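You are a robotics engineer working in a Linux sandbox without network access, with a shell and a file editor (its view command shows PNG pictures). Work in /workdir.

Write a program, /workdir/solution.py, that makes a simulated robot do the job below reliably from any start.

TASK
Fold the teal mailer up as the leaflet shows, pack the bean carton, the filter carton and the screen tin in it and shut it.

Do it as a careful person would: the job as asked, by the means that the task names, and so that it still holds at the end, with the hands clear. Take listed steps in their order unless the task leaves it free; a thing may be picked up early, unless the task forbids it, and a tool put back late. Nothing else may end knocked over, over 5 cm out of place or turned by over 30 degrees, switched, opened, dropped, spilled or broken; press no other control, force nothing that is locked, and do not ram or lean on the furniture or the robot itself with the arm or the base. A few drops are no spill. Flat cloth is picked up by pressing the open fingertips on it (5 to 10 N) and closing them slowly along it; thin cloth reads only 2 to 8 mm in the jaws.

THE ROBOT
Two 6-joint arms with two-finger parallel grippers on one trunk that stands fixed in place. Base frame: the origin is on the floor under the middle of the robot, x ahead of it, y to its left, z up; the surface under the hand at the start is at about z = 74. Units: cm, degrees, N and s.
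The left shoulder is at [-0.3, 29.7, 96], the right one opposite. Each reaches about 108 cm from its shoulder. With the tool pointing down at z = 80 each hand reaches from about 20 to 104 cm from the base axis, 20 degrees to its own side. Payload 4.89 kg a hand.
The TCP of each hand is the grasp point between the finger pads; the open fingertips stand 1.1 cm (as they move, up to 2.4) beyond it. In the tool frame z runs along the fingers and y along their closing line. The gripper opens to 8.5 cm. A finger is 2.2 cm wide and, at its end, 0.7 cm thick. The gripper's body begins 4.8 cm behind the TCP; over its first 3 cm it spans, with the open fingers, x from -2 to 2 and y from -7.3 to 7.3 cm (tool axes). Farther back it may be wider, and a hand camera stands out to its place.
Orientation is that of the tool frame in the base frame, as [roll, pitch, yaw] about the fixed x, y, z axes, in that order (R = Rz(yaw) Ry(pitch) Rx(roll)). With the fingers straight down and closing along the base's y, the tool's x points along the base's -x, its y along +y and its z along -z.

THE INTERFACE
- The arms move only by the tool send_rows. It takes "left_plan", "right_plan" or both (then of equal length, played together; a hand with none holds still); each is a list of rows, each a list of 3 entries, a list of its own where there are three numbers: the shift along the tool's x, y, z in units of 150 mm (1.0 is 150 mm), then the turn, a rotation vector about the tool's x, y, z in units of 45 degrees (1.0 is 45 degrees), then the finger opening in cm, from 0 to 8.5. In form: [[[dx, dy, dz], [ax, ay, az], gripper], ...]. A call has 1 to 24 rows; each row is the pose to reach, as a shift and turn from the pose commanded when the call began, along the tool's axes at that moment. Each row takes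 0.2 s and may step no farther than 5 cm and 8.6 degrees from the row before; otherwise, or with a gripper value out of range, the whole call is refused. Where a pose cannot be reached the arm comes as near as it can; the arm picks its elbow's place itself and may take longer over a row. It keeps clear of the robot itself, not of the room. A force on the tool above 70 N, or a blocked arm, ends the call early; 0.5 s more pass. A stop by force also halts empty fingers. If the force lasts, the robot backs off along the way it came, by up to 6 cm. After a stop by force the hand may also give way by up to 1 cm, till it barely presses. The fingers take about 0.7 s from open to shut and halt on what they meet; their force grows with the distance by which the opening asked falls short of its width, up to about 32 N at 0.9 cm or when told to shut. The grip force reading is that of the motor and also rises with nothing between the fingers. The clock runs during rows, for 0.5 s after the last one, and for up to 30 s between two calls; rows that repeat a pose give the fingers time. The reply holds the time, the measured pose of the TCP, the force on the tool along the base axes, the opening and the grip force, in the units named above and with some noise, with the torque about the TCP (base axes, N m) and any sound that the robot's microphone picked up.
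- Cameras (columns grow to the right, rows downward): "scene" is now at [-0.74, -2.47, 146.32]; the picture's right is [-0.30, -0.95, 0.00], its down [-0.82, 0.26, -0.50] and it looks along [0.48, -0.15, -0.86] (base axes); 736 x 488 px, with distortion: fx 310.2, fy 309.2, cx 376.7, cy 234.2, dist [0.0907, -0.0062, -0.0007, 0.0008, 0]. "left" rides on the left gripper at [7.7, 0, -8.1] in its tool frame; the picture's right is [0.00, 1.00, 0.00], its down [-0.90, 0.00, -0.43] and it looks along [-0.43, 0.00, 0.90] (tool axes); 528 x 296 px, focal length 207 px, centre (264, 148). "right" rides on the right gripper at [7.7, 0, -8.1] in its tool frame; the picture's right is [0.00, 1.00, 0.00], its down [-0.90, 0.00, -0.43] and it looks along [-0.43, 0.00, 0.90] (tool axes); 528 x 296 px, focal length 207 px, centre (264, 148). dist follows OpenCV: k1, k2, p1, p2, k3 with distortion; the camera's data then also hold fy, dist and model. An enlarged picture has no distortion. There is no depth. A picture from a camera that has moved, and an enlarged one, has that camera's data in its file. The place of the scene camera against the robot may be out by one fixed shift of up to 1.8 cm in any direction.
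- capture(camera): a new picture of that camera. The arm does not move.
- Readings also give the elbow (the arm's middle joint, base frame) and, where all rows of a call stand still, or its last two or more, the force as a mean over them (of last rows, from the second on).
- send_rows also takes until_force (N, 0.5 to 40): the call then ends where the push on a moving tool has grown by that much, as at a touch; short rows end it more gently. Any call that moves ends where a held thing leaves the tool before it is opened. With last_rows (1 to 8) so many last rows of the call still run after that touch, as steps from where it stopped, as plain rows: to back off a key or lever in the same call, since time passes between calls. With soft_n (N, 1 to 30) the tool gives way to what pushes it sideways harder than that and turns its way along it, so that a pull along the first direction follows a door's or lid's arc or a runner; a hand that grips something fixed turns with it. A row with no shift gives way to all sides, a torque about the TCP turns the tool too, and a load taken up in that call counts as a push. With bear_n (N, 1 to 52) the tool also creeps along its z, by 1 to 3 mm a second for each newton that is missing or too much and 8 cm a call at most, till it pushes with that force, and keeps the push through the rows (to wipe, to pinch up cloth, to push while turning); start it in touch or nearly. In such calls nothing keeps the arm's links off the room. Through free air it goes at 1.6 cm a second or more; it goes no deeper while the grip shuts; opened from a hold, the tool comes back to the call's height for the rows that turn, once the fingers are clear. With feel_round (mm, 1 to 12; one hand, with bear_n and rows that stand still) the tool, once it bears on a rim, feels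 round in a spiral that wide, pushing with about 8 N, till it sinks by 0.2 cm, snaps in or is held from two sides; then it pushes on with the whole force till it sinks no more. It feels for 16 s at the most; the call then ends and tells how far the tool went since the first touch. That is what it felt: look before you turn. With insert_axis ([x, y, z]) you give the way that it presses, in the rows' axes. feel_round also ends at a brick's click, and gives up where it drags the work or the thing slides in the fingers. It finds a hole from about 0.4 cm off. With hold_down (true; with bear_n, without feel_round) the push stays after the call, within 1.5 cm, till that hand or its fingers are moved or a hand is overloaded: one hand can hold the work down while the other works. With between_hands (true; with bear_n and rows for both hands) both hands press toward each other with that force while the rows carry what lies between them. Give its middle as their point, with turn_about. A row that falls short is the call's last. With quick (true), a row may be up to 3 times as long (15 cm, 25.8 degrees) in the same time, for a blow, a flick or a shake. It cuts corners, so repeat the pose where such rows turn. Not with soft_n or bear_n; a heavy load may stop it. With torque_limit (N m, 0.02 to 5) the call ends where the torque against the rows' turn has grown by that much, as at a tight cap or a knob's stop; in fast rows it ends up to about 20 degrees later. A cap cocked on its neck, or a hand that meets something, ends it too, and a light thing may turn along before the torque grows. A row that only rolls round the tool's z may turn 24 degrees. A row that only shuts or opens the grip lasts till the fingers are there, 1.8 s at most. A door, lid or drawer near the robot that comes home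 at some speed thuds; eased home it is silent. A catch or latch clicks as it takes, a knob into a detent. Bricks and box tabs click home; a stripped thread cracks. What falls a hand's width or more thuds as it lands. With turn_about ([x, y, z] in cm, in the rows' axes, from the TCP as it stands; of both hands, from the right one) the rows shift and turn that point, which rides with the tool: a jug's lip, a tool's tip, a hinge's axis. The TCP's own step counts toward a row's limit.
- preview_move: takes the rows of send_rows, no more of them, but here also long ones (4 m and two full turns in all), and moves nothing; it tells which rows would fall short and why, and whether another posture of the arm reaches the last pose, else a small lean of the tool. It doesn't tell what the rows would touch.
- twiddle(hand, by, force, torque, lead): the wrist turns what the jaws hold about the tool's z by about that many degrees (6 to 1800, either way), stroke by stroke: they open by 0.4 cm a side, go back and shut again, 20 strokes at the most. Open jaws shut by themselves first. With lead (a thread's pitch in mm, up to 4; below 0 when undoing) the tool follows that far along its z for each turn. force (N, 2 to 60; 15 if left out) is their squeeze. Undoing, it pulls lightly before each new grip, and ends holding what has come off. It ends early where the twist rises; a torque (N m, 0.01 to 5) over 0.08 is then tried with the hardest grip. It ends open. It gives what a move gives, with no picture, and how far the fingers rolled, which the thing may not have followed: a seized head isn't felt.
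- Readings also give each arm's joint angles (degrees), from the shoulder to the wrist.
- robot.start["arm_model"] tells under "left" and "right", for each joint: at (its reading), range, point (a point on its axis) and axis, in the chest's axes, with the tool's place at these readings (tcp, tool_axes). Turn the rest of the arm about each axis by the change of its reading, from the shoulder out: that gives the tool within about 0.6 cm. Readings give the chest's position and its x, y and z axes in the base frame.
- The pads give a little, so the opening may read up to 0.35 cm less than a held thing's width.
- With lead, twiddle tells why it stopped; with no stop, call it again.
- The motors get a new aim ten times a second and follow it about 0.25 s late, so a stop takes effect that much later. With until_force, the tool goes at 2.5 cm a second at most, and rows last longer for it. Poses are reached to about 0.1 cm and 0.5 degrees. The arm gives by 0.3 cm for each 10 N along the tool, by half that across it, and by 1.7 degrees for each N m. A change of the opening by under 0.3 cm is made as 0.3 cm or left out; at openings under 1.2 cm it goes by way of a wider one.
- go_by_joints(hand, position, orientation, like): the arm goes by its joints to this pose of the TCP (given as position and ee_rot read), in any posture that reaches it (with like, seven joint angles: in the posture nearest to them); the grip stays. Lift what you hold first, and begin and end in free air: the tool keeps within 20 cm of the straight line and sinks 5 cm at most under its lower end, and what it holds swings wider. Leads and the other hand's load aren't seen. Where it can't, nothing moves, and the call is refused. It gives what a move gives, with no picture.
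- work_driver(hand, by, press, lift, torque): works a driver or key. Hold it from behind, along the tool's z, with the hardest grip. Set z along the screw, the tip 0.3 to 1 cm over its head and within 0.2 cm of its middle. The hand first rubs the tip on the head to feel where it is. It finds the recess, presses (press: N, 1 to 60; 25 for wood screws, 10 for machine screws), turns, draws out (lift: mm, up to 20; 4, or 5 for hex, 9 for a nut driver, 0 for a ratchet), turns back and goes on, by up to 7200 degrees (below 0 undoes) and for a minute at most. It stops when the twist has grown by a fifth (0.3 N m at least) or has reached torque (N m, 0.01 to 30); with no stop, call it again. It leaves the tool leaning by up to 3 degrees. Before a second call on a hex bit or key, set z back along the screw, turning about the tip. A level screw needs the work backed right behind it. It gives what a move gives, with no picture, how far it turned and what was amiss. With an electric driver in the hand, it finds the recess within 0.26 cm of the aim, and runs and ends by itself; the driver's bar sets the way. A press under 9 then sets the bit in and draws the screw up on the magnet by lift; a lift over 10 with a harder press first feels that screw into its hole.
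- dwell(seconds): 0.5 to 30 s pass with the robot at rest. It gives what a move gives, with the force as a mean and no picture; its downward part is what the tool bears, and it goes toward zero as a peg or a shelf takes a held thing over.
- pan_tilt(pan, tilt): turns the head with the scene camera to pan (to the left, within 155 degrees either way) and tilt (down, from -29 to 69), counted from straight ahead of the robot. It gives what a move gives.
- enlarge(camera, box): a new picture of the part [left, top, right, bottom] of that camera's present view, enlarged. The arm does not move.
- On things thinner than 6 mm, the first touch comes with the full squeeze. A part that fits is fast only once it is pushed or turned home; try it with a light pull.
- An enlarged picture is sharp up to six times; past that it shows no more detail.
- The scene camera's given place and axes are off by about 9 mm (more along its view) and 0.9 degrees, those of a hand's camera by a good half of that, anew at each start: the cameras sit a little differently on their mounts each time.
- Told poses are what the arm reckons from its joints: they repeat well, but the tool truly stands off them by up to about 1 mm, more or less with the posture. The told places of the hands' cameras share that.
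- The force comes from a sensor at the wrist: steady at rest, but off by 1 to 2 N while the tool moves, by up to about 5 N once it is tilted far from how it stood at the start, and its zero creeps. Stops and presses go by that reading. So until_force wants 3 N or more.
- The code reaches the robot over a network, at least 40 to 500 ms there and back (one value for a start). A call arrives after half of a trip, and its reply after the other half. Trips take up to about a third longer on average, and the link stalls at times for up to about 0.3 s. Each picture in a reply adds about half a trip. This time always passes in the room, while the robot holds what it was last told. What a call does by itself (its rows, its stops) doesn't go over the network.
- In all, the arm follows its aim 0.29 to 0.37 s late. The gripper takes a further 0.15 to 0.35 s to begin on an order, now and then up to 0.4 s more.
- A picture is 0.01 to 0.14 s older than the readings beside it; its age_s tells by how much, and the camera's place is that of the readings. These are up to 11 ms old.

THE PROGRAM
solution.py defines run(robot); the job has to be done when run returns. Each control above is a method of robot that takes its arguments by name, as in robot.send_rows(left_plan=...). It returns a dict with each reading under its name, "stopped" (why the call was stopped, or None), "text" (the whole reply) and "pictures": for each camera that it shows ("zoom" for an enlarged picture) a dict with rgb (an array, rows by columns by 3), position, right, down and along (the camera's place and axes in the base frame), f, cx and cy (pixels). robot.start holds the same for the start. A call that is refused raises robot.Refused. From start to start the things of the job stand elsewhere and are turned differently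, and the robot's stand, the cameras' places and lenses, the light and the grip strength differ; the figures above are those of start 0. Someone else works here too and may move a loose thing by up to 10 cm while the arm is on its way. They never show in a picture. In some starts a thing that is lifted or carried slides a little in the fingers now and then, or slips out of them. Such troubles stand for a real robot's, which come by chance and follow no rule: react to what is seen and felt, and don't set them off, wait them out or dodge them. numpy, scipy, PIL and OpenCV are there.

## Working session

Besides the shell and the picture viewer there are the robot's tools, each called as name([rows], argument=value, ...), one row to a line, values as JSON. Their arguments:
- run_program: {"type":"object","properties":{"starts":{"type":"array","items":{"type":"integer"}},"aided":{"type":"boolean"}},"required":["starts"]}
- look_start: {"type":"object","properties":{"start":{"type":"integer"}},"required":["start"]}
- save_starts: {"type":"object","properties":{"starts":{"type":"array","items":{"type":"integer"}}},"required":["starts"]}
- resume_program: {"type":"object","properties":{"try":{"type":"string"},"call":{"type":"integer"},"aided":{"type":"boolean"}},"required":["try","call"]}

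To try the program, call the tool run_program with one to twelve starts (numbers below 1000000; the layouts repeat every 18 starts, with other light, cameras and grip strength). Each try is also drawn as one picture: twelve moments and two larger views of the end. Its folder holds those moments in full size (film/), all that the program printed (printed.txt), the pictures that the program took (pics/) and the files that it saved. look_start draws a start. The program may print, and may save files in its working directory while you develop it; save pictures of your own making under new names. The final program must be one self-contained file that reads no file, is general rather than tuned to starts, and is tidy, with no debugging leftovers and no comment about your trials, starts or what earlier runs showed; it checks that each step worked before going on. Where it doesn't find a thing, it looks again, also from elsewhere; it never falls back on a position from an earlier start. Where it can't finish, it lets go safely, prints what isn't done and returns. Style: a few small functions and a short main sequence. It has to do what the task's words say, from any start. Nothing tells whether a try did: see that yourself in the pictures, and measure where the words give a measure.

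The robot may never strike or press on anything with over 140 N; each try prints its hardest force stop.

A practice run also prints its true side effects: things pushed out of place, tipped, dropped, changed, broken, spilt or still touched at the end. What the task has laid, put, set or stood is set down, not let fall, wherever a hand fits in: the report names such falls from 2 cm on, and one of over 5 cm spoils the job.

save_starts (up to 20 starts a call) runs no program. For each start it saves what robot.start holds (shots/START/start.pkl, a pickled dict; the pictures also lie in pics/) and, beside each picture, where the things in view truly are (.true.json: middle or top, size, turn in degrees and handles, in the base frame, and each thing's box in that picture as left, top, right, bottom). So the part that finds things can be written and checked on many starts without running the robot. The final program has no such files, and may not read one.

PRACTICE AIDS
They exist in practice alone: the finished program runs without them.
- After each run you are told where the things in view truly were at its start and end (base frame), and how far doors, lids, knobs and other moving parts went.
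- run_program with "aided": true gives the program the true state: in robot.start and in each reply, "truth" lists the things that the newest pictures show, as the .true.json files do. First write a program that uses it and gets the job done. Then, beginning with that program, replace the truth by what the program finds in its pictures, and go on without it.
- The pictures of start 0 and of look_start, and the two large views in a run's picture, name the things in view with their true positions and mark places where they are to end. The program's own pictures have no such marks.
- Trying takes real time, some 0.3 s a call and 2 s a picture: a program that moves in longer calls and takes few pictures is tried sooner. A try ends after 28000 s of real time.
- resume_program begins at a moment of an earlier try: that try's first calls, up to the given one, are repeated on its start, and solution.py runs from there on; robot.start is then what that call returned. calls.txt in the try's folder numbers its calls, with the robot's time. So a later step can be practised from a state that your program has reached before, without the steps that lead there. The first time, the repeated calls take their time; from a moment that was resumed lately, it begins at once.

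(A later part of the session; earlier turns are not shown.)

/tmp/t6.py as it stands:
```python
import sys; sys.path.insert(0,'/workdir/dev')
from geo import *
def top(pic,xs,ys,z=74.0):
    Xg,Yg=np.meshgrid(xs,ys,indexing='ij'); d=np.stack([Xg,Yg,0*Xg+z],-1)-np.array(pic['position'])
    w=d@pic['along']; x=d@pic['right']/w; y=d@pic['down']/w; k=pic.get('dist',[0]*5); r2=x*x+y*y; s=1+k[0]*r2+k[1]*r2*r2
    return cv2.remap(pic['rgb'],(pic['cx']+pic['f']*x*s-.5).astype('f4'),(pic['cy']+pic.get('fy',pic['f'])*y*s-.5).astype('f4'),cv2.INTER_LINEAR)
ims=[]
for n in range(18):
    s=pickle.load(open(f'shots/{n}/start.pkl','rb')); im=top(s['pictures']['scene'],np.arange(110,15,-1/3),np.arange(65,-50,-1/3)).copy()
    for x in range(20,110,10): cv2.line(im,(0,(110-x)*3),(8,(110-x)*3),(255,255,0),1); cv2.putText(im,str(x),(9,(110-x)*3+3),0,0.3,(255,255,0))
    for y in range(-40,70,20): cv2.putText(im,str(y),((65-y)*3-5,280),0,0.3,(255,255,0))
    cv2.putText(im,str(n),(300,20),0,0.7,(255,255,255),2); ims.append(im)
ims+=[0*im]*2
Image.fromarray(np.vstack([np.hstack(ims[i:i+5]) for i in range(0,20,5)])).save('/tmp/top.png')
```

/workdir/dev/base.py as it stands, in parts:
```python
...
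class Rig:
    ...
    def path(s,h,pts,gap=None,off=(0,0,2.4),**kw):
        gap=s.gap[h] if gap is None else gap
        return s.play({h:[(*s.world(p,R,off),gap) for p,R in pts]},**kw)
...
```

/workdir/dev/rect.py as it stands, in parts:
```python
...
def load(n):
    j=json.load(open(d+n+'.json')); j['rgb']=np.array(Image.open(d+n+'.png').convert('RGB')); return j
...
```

View /tmp/m.png

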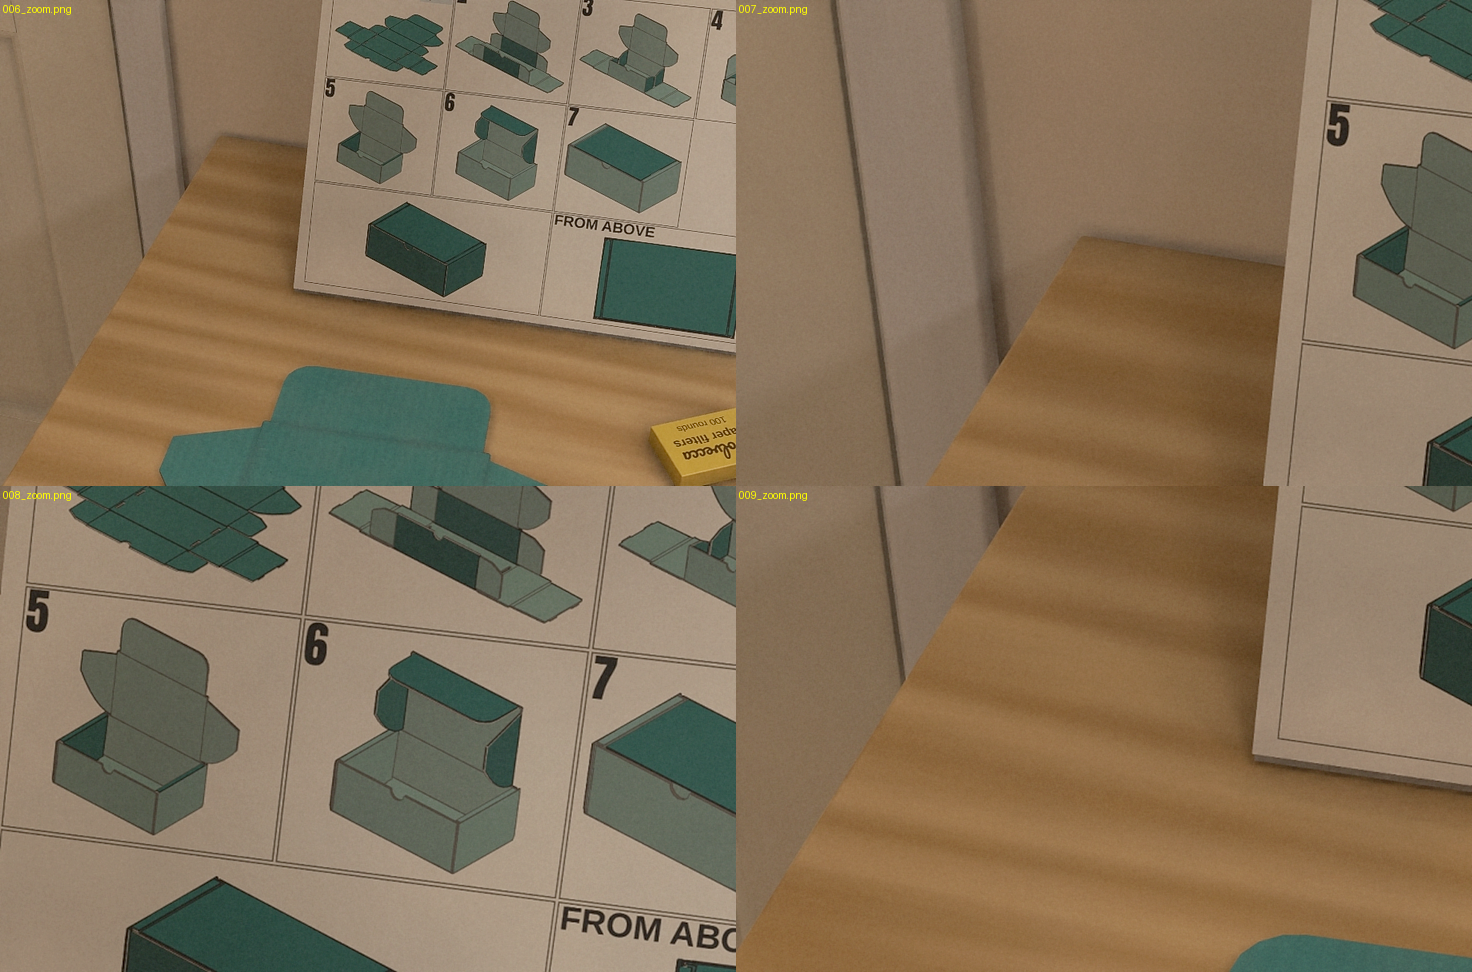

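```bash
cd /workdir; python3 - <<'E'
import json,glob
for n in (12,):
    seen={}
    for c in ('scene','left','right'):
        t=json.load(open(f'shots/{n}/pics/000_{c}.true.json')); 
        if isinstance(t,dict): print({k:v for k,v in t.items() if k!='things'}); t=t['things']
        for th in t: seen[th['name']]=th
    for k,v in seen.items(): print({a:b for a,b in v.items() if a not in('box',)})
names={}
for n in range(18):
    for c in ('scene','left','right'):
        t=json.load(open(f'shots/{n}/pics/000_{c}.true.json')); t=t['things'] if isinstance(t,dict) else t
        for th in t: names.setdefault(th['name'],{})[n]=th
print({k:len(v) for k,v in names.items()})
print([v['centre'][2] for v in names['teal mailer'].values()])
E
cut -c1-200 runs/025_start14/printed.txt | tail -15
```

```text
{'time_s': 0.0}
{'time_s': 0.0}
{'time_s': 0.0}
{'name': 'teal mailer', 'centre': [52.1, 4.2, 74.1], 'size': [19.6, 11.8, 0.3], 'yaw': -87.0, 'tilt': 0, 'foot_top_z': [74.0, 74.3]}
{'name': 'bean carton', 'centre': [39.0, -19.2, 74.9], 'size': [9.5, 5.5, 1.9], 'yaw': -98.0, 'tilt': 0, 'foot_top_z': [74.0, 75.9]}
{'name': 'teal mailer inside', 'top': [52.5, 4.2, 74.3], 'size': [15.2, 9.1], 'yaw': -87.0}
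{'name': 'filter carton', 'centre': [69.1, -28.7, 74.8], 'size': [7.5, 5.2, 1.7], 'yaw': -165.0, 'tilt': 0, 'foot_top_z': [74.0, 75.7]}
{'name': 'screen tin', 'centre': [54.0, -29.8, 74.8], 'size': [5.6, 5.6, 1.7], 'yaw': -68.0, 'tilt': 0, 'foot_top_z': [74.0, 75.7]}
{'name': 'brew glass', 'centre': [65.1, -38.5, 79.0], 'size': [5.2, 5.2, 8.4], 'yaw': -90.0, 'tilt': 0, 'foot_top_z': [74.8, 83.2]}
{'name': 'teal mailer back wall', 'centre': [61.6, 4.7, 74.1], 'moves': 'turns', 'axis': [0.06, -1.0, 0.0], 'pivot': [58.0, 4.5, 74.1], 'now': -0.0, 'shut_open': [90.0, 0.0]}
{'name': 'coffee flask', 'centre': [55.1, -38.6, 77.9], 'size': [5.8, 5.8, 7.8], 'yaw': -90.0, 'tilt': 0, 'foot_top_z': [74.0, 81.8]}
{'name': 'water tank', 'centre': [65.1, -47.7, 79.6], 'size': [5.8, 5.8, 9.6], 'yaw': -90.0, 'tilt': 0, 'foot_top_z': [74.8, 84.4]}
{'name': 'teal mailer left back ear', 'centre': [60.8, 16.8, 74.1], 'handles': [[60.3, 18.9, 74.1]], 'moves': 'turns', 'axis': [1.0, 0.06, 0.0], 'pivot': [61.1, 14.2, 74.1], 'now': 0.0, 'shut_open': [90.0, 0.0]}
{'name': 'teal mailer lid', 'centre': [71.0, 5.3, 74.1], 'moves': 'turns', 'axis': [0.06, -1.0, 0.0], 'pivot': [65.3, 4.9, 74.1], 'now': -0.0, 'shut_open': [90.0, 0.0]}
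{'name': 'teal mailer left lid wing', 'centre': [70.3, 16.7, 74.1], 'handles': [[71.2, 19.6, 74.1]], 'moves': 'turns', 'axis': [1.0, 0.06, 0.0], 'pivot': [70.3, 14.0, 74.1], 'now': 0.0, 'shut_open': [90.0, 0.0]}
{'name': 'glass rack', 'centre': [65.1, -43.1, 75.7], 'size': [16.8, 7.2, 3.4], 'yaw': -90.0, 'tilt': 0, 'foot_top_z': [74.0, 77.4]}
{'name': 'teal mailer left outer wall', 'centre': [51.3, 17.6, 74.1], 'moves': 'turns', 'axis': [1.0, 0.06, 0.0], 'pivot': [51.5, 14.0, 74.1], 'now': -0.0, 'shut_open': [90.0, 0.0]}
{'name': 'teal mailer right back ear', 'centre': [62.2, -7.4, 74.1], 'handles': [[62.0, -9.5, 74.1]], 'moves': 'turns', 'axis': [-1.0, -0.06, 0.0], 'pivot': [62.3, -4.7, 74.1], 'now': 0.0, 'shut_open': [90.0, 0.0]}
{'name': 'teal mailer right lid wing', 'centre': [71.7, -6.1, 74.1], 'handles': [[73.0, -8.9, 74.1]], 'moves': 'turns', 'axis': [-1.0, -0.06, 0.0], 'pivot': [71.4, -3.4, 74.1], 'now': 0.0, 'shut_open': [90.0, 0.0]}
{'teal mailer': 18, 'bean carton': 18, 'teal mailer inside': 18, 'filter carton': 18, 'screen tin': 18, 'water tank': 15, 'brew glass': 18, 'coffee flask': 16, 'glass rack': 12, 'teal mailer lid': 15, 'teal mailer left lid wing': 16, 'drip sieve': 6, 'teal mailer tuck flap': 11, 'teal mailer back wall': 17, 'teal mailer left back ear': 16, 'flask funnel': 5, 'teal mailer right back ear': 6, 'mailer leaflet': 6, 'teal mailer right lid wing': 9, 'teal mailer left outer wall': 8, 'teal mailer right inner wall': 2, 'teal mailer left wall top': 7, 'teal mailer left inner wall': 4, 'teal mailer left front ear': 3, 'teal mailer front wall': 4, 'teal mailer right wall top': 1, 'teal mailer right outer wall': 1}
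[74.1, 74.1, 74.1, 74.1, 74.1, 74.1, 74.1, 74.1, 74.1, 74.1, 74.1, 74.1, 74.1, 74.1, 74.1, 74.1, 74.1, 74.1]
clamp l t 209.1 tip [-5.82  5.1   5.  ] F [ 0.78 -1.51  2.7 ] gap 0.29 | bw=84 fw=91 lbe=-28 lfe=-10 low=6 l=-21 rfe=79 riw=1 row=-1 rwt=1 @[46.3, 10.4, 75.3] -114.0 6
down r t 211.1 tip [ -3.12 -24.28   2.33] F [ 0.02 -0.54  0.1 ] gap 0.0 | bw=84 fw=90 lbe=-28 lfe=-10 l=-21 rfe=79 riw=1 rwt=1 @[46.2, 10.2, 74.1] -114.0 0
clamp l t 211.1 tip [-5.85  4.44  4.24] F [0.22 1.96 3.  ] gap 0.29 | bw=84 fw=90 lbe=-28 lfe=-10 l=-21 rfe=79 riw=1 rwt=1 @[46.2, 10.2, 74.1] -114.0 0
65 r t 212.8 tip [ -3.1  -16.49  10.74] F [-0.18 -0.08 -0.1 ] gap 0.0 | bw=84 fw=90 lbe=-28 lfe=-10 rbe=3 rfe=79 riw=1 rlw=14 rwt=1 @[46.2, 10.2, 74.1] -114.0 0
90 r t 213.9 tip [ -3.1  -11.04  12.42] F [-0.15 -0.4   0.  ] gap 0.0 | bw=84 fw=90 lbe=-28 lfe=-10 rbe=3 rfe=79 rlw=14 rwt=1 @[46.2, 10.2, 74.1] -114.0 0
over (45, 0, 4.5, 16) r t 215.3 tip [-3.07 -8.94 10.6 ] F [-0.2  -0.53  0.  ] gap 4.48 | bw=84 fw=90 lbe=-28 lfe=-10 rbe=3 rfe=79 rlw=14 rwt=1 @[46.2, 10.1, 74.1] -114.0 0
over (90, 0, 5.8, 10) r t 216.6 tip [-3.15 -7.88  7.08] F [-0.19 -0.3   0.7 ] gap 5.79 | bw=84 fw=90 lbe=-28 lfe=-10 rbe=3 rfe=79 riw=1 rlw=14 rwt=1 @[46.2, 10.1, 74.1] -114.0 0
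over (90, 45, 4.4, 0) r t 218.6 tip [-3.11 -8.23  4.58] F [0.  0.  0.3] gap 4.4 | bw=84 fw=90 lbe=-28 lfe=-10 rbe=3 rfe=79 riw=1 rlw=14 rwt=1 @[46.2, 10.1, 74.1] -114.0 0
near r t 219.9 tip [-3.11 -9.11  3.12] F [0.11 0.49 0.  ] gap 1.84 | bw=84 fw=90 lbe=-28 lfe=-10 rbe=3 rfe=79 riw=1 rlw=14 rwt=1 @[46.2, 10.1, 74.1] -114.0 0
pinch r t 222.4 tip [-3.03 -8.87  2.91] F [ 0.67 18.91  0.6 ] gap 0.35 | bw=83 fw=90 lbe=-28 lfe=-10 rbe=3 rfe=87 riw=1 rlw=14 rwt=1 @[46.0, 9.6, 74.2] -114.0 0
   resync right 225.1 0.93
open r t 225.1 tip [-3.05 -8.53  2.95] F [0.09 0.04 0.4 ] gap 3.01 | bw=83 fw=90 lbe=-28 lfe=-10 rbe=3 rfe=79 riw=1 rlw=14 rwt=1 @[46.1, 10.0, 74.1] -114.0 0
   resync right 226.4 0.83
rest r t 226.4 tip [-3.1  -9.37 12.84] F [ 0.19  0.3  -0.1 ] gap 3.01 | bw=83 fw=90 lbe=-28 lfe=-10 l=-21 rbe=3 rfe=79 rlw=14 @[46.1, 10.0, 74.1] -114.0 0
LOOK bw=83 fw=90 lbe=-28 lfe=-10 llw=-1 l=-21 rfe=79 @[46.1, 10.0, 74.1] -114.0 0
```

save_starts(starts=[18,19,20,21,22,23,24,25,26,27,28,29,30,31,32,33,34,35])

```text
shots/18: start.pkl, pics/000_scene.true.json, pics/000_right.true.json, pics/000_left.true.json
shots/19: start.pkl, pics/000_scene.true.json, pics/000_right.true.json, pics/000_left.true.json
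shots/20: start.pkl, pics/000_scene.true.json, pics/000_right.true.json, pics/000_left.true.json
shots/21: start.pkl, pics/000_scene.true.json, pics/000_right.true.json, pics/000_left.true.json
shots/22: start.pkl, pics/000_scene.true.json, pics/000_right.true.json, pics/000_left.true.json
shots/23: start.pkl, pics/000_scene.true.json, pics/000_right.true.json, pics/000_left.true.json
shots/24: start.pkl, pics/000_scene.true.json, pics/000_right.true.json, pics/000_left.true.json
shots/25: start.pkl, pics/000_scene.true.json, pics/000_right.true.json, pics/000_left.true.json
shots/26: start.pkl, pics/000_scene.true.json, pics/000_right.true.json, pics/000_left.true.json
shots/27: start.pkl, pics/000_scene.true.json, pics/000_right.true.json, pics/000_left.true.json
shots/28: start.pkl, pics/000_scene.true.json, pics/000_right.true.json, pics/000_left.true.json
shots/29: start.pkl, pics/000_scene.true.json, pics/000_right.true.json, pics/000_left.true.json
shots/30: start.pkl, pics/000_scene.true.json, pics/000_right.true.json, pics/000_left.true.json
shots/31: start.pkl, pics/000_scene.true.json, pics/000_right.true.json, pics/000_left.true.json
shots/32: start.pkl, pics/000_scene.true.json, pics/000_right.true.json, pics/000_left.true.json
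shots/33: start.pkl, pics/000_scene.true.json, pics/000_right.true.json, pics/000_left.true.json
shots/34: start.pkl, pics/000_scene.true.json, pics/000_right.true.json, pics/000_left.true.json
shots/35: start.pkl, pics/000_scene.true.json, pics/000_right.true.json, pics/000_left.true.json
```

```bash
cd /workdir; python3 - <<'E'
import json,glob,numpy as np
def T(n):
    seen={}
    for c in ('scene','left','right'):
        for th in json.load(open(f'shots/{n}/pics/000_{c}.true.json'))['things']: seen[th['name']]=th
    return seen
for n in range(18):
    a,b=T(n),T(n+18)
    l=a.get('mailer leaflet') or b.get('mailer leaflet')
    print(n,a['teal mailer']['centre'][:2],a['teal mailer']['yaw'],b['teal mailer']['centre'][:2],b['teal mailer']['yaw'],a['bean carton']['centre'][:2],b['bean carton']['centre'][:2],'glass',a['brew glass']['centre'][:2],a['brew glass']['yaw'],l and {k:v for k,v in l.items() if k not in('box','name')})
E
sed -e 's/range(18)/range(18,36)/' /tmp/t6.py > /tmp/t6b.py; python3 /tmp/t6b.py
```

```text
0 [36.6, 3.5] -111.0 [36.6, 3.5] -111.0 [32.4, -30.4] [32.4, -30.4] glass [55.1, -43.5] -90.0 {'centre': [83.7, 6.1, 87.3], 'size': [42.0, 19.3, 26.5], 'yaw': -91.0, 'tilt': 0, 'foot_top_z': [74.0, 100.5]}
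1 [45.8, -4.3] -73.0 [45.8, -4.3] -73.0 [39.9, -33.8] [39.9, -33.8] glass [65.1, -43.5] -90.0 None
2 [34.7, 18.6] -75.0 [34.7, 18.6] -75.0 [39.2, -23.6] [39.2, -23.6] glass [55.1, -33.5] -90.0 {'centre': [83.1, 21.6, 87.3], 'size': [42.0, 19.3, 26.5], 'yaw': -90.0, 'tilt': 0, 'foot_top_z': [74.0, 100.5]}
3 [53.8, 15.4] -69.0 [53.8, 15.4] -69.0 [47.4, -15.2] [47.4, -15.2] glass [70.1, -28.5] -90.0 None
4 [34.3, 27.3] -115.0 [34.3, 27.3] -115.0 [40.9, -12.6] [40.9, -12.6] glass [50.1, -28.5] -90.0 {'centre': [77.7, 20.3, 87.3], 'size': [42.0, 19.3, 26.5], 'yaw': -90.0, 'tilt': 0, 'foot_top_z': [74.0, 100.5]}
5 [56.6, 9.1] -64.0 [56.6, 9.1] -64.0 [43.6, -14.4] [43.6, -14.4] glass [70.1, -38.5] -90.0 None
6 [45.7, 12.1] -103.0 [45.7, 12.1] -103.0 [38.2, -25.0] [38.2, -25.0] glass [60.1, -43.5] -90.0 None
7 [38.2, 20.2] -83.0 [38.2, 20.2] -83.0 [40.9, -14.2] [40.9, -14.2] glass [55.1, -23.5] -90.0 {'centre': [82.7, 25.0, 87.3], 'size': [42.0, 19.3, 26.5], 'yaw': -92.0, 'tilt': 0, 'foot_top_z': [74.0, 100.5]}
8 [43.9, 18.3] -86.0 [44.0, 18.3] -86.0 [43.5, -20.1] [43.5, -20.1] glass [65.1, -33.5] -90.0 None
9 [37.0, 11.6] -82.0 [37.0, 11.6] -82.0 [50.0, -21.1] [50.0, -21.1] glass [60.1, -38.5] -90.0 None
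10 [45.3, 8.1] -72.0 [45.3, 8.1] -72.0 [39.1, -22.9] [39.1, -22.9] glass [65.1, -43.5] -90.0 None
11 [53.9, 26.1] -78.0 [53.9, 26.1] -78.0 [53.7, -15.3] [53.7, -15.3] glass [70.1, -28.5] -90.0 None
12 [52.1, 4.2] -87.0 [52.1, 4.2] -87.0 [39.0, -19.2] [39.0, -19.2] glass [65.1, -38.5] -90.0 None
13 [41.1, 25.8] -106.0 [41.1, 25.8] -106.0 [58.8, -1.3] [58.8, -1.3] glass [60.1, -28.5] -90.0 {'centre': [87.6, 24.7, 87.3], 'size': [42.0, 19.3, 26.5], 'yaw': -90.0, 'tilt': 0, 'foot_top_z': [74.0, 100.5]}
14 [45.3, 11.8] -85.0 [45.3, 11.8] -85.0 [70.0, -27.3] [70.0, -27.3] glass [65.1, -38.5] -90.0 None
15 [43.0, 11.9] -100.0 [43.0, 11.9] -100.0 [31.2, -23.3] [31.2, -23.4] glass [55.1, -38.5] -90.0 {'centre': [84.4, 13.3, 87.3], 'size': [42.0, 19.3, 26.5], 'yaw': -91.0, 'tilt': 0, 'foot_top_z': [74.0, 100.5]}
16 [40.8, 27.4] -87.0 [40.8, 27.4] -87.0 [45.9, -11.8] [45.9, -11.8] glass [55.1, -28.5] -90.0 {'centre': [84.4, 23.9, 87.3], 'size': [42.0, 19.3, 26.5], 'yaw': -88.0, 'tilt': 0, 'foot_top_z': [74.0, 100.5]}
17 [42.7, 2.4] -82.0 [42.7, 2.4] -82.0 [39.8, -30.2] [39.8, -30.2] glass [60.1, -43.5] -90.0 {'centre': [87.9, 7.6, 87.3], 'size': [42.0, 19.3, 26.5], 'yaw': -90.0, 'tilt': 0, 'foot_top_z': [74.0, 100.5]}
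```

View /tmp/top.png

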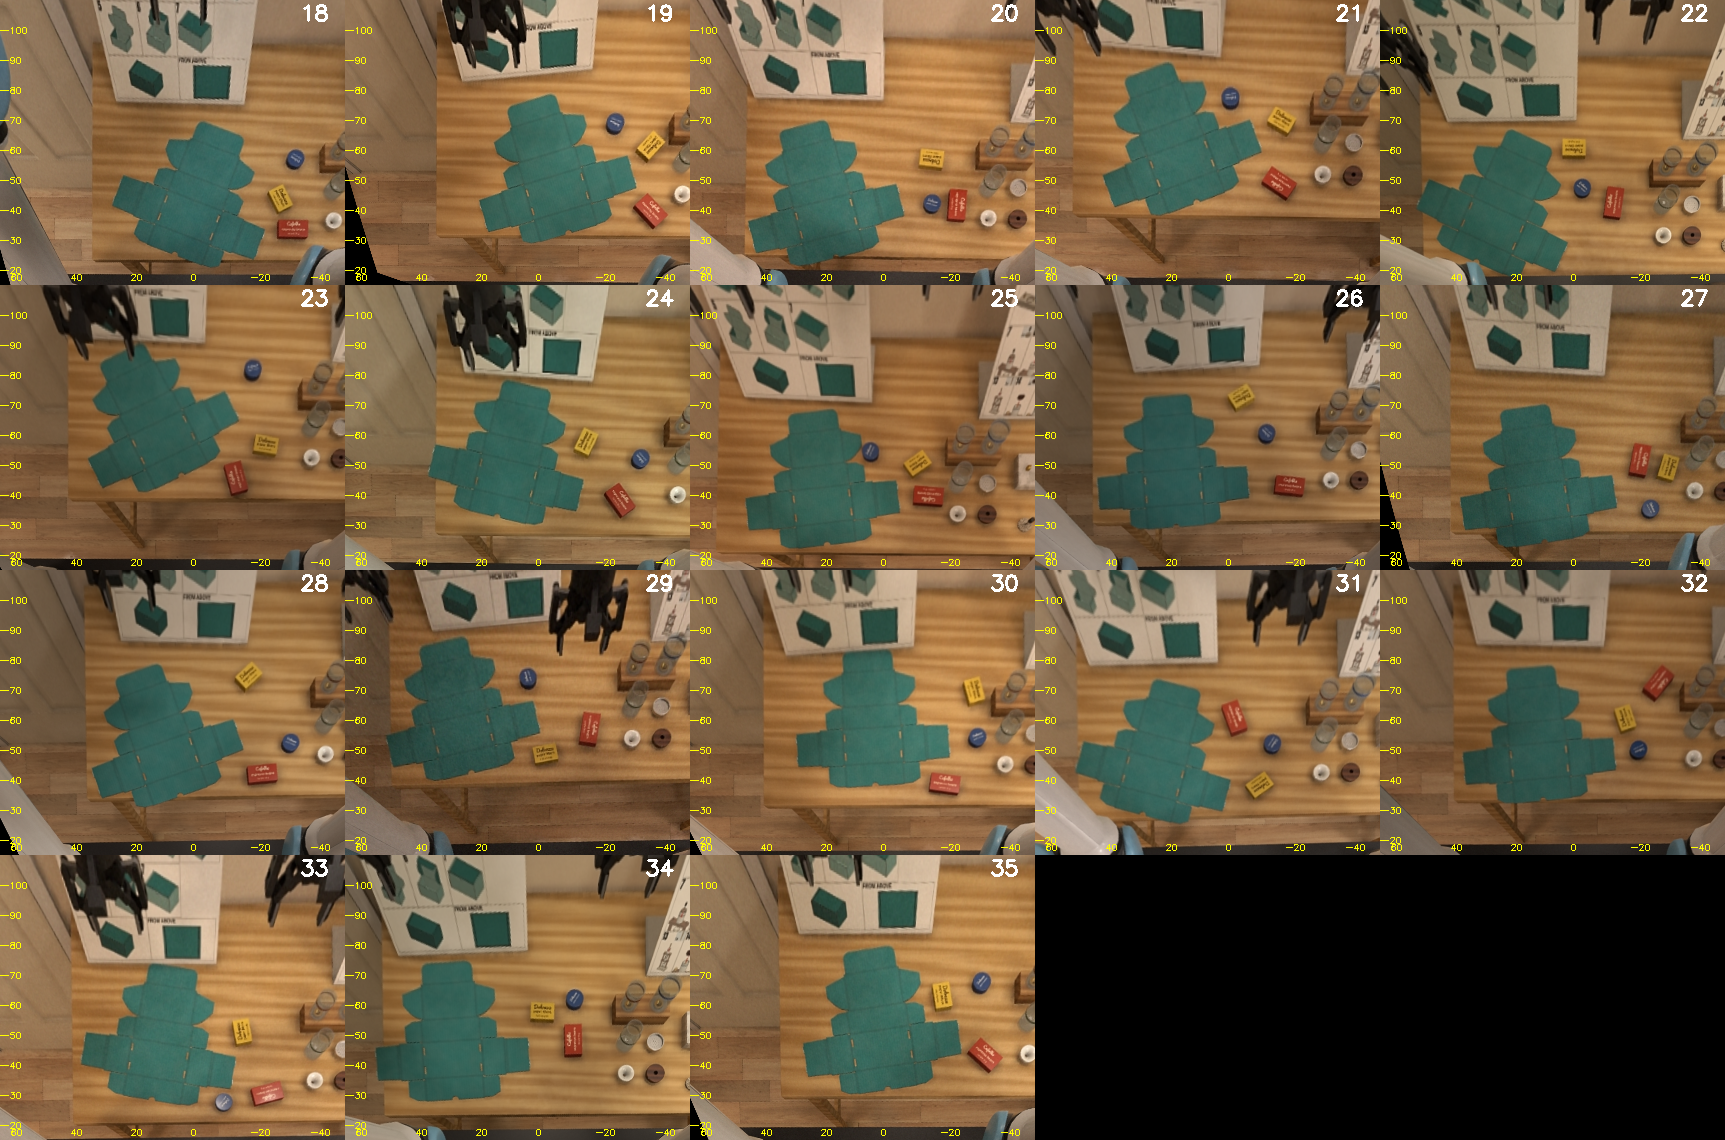

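```bash
cd /workdir; cat runs/003_start8/pics/006_zoom.json; echo; cat runs/003_start8/pics/005_scene.json; echo; cat > /tmp/c1.py <<'E'
import sys; sys.path.insert(0,'/workdir/dev')
from geo import *
def T(n):
    seen={}
    for c in ('scene','left','right'):
        for th in json.load(open(f'shots/{n}/pics/000_{c}.true.json'))['things']: seen[th['name']]=th
    return seen
S=pickle.load(open('shots/0/start.pkl','rb'))['pictures']['scene']
def ray(p,u,v):
    x,y=(u-p['cx'])/p['f'],(v-p['cy'])/p['fy']; r2=x*x+y*y
    for _ in range(5): s=1+p['dist'][0]*r2+p['dist'][1]*r2*r2; a,b=x/s,y/s; r2=a*a+b*b
    return a*p['right']+b*p['down']+p['along']
for (u,v),z in (((160,44),100.5),((330,28),100.5),((208,167),74.3),((346,145),74.3)):
    d=ray(S,u,v); print(S['position']+d*(z-S['position'][2])/d[2])
tiles=[]; out={}
for n in range(36):
    s=pickle.load(open(f'shots/{n}/start.pkl','rb'))
    for c in ('scene','left','right'):
        im=s['pictures'][c]['rgb']
        for th in json.load(open(f'shots/{n}/pics/000_{c}.true.json'))['things']:
            if th['name'] in('bean carton','filter carton','screen tin','teal mailer') and 'box' in th:
                l,t,r,b=[int(v) for v in th['box']]
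                if l<=0 or t<=0 or r>=im.shape[1]-1 or b>=im.shape[0]-1: continue
                w,h=r-l,b-t; q=im[t+h//4:b-h//4,l+w//4:r-w//4].reshape(-1,3); med=np.median(q,0)
                out.setdefault(th['name'],[]).append(cv2.cvtColor(np.float32(med)[None,None]/255,cv2.COLOR_RGB2HSV)[0,0])
                if th['name']=='filter carton':
                    q=np.vstack([im[max(t-3,0),l:r],im[min(b+3,im.shape[0]-1),l:r]]); out.setdefault('wood',[]).append(cv2.cvtColor(np.float32(np.median(q,0))[None,None]/255,cv2.COLOR_RGB2HSV)[0,0])
                if c!='scene' and th['name']!='teal mailer':
                    m=max(w,h)//2+8; cx,cy=(l+r)//2,(t+b)//2; tiles.append(cv2.resize(cv2.getRectSubPix(im,(2*m,2*m),(cx,cy)),(96,96)))
for k,v in out.items():
    v=np.array(v); v[:,0]=(v[:,0]+30)%360-30; print(k,len(v)); print(np.percentile(v,[0,3,10,50,90,97,100],axis=0).T)
tiles+= [0*tiles[0]]*(-len(tiles)%14)
Image.fromarray(np.vstack([np.hstack(tiles[i:i+14]) for i in range(0,len(tiles),14)])).save('/tmp/m.png')
E
python3 /tmp/c1.py
```

```text
{"position": [1.92, 2.62, 149.63], "right": [0.2417, -0.9703, 0.0], "down": [-0.6251, -0.1557, -0.7648], "along": [0.7421, 0.1849, -0.6442], "f": 1337.4, "cx": 356.9, "cy": 257.4, "age_s": 0.108}
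{"position": [1.92, 2.62, 149.63], "right": [0.2417, -0.9703, 0.0], "down": [-0.6251, -0.1557, -0.7648], "along": [0.7421, 0.1849, -0.6442], "f": 385.0, "cx": 376.7, "cy": 234.2, "fy": 383.7, "dist": [0.0907, -0.0062, -0.0007, 0.0008, 0], "model": "radial", "age_s": 0.092}
[ 91.34  23.62 100.5 ]
[ 88.55 -17.52 100.5 ]
[76.5  26.02 74.3 ]
[ 73.86 -15.52  74.3 ]
teal mailer 41
[[160.   161.05 161.54 165.6  170.4  172.62 175.71]
 [  0.42   0.42   0.43   0.45   0.48   0.48   0.49]
 [  0.28   0.33   0.33   0.4    0.44   0.47   0.54]]
bean carton 46
[[ 9.14  9.72 10.56 11.69 13.11 14.15 14.58]
 [ 0.42  0.47  0.55  0.7   0.76  0.78  0.79]
 [ 0.45  0.48  0.51  0.6   0.73  0.78  0.8 ]]
filter carton 83
[[33.77 36.07 37.65 39.82 42.67 44.7  54.91]
 [ 0.34  0.45  0.61  0.73  0.76  0.78  0.8 ]
 [ 0.38  0.53  0.56  0.7   0.83  0.87  0.94]]
wood 83
[[27.69 27.99 28.62 31.   33.05 34.39 44.76]
 [ 0.46  0.49  0.52  0.57  0.6   0.61  0.64]
 [ 0.27  0.42  0.45  0.6   0.72  0.78  0.88]]
screen tin 76
[[ 20.   213.76 221.24 225.71 233.94 273.   300.  ]
 [  0.02   0.05   0.16   0.33   0.41   0.49   0.55]
 [  0.22   0.26   0.3    0.36   0.43   0.53   0.85]]
```

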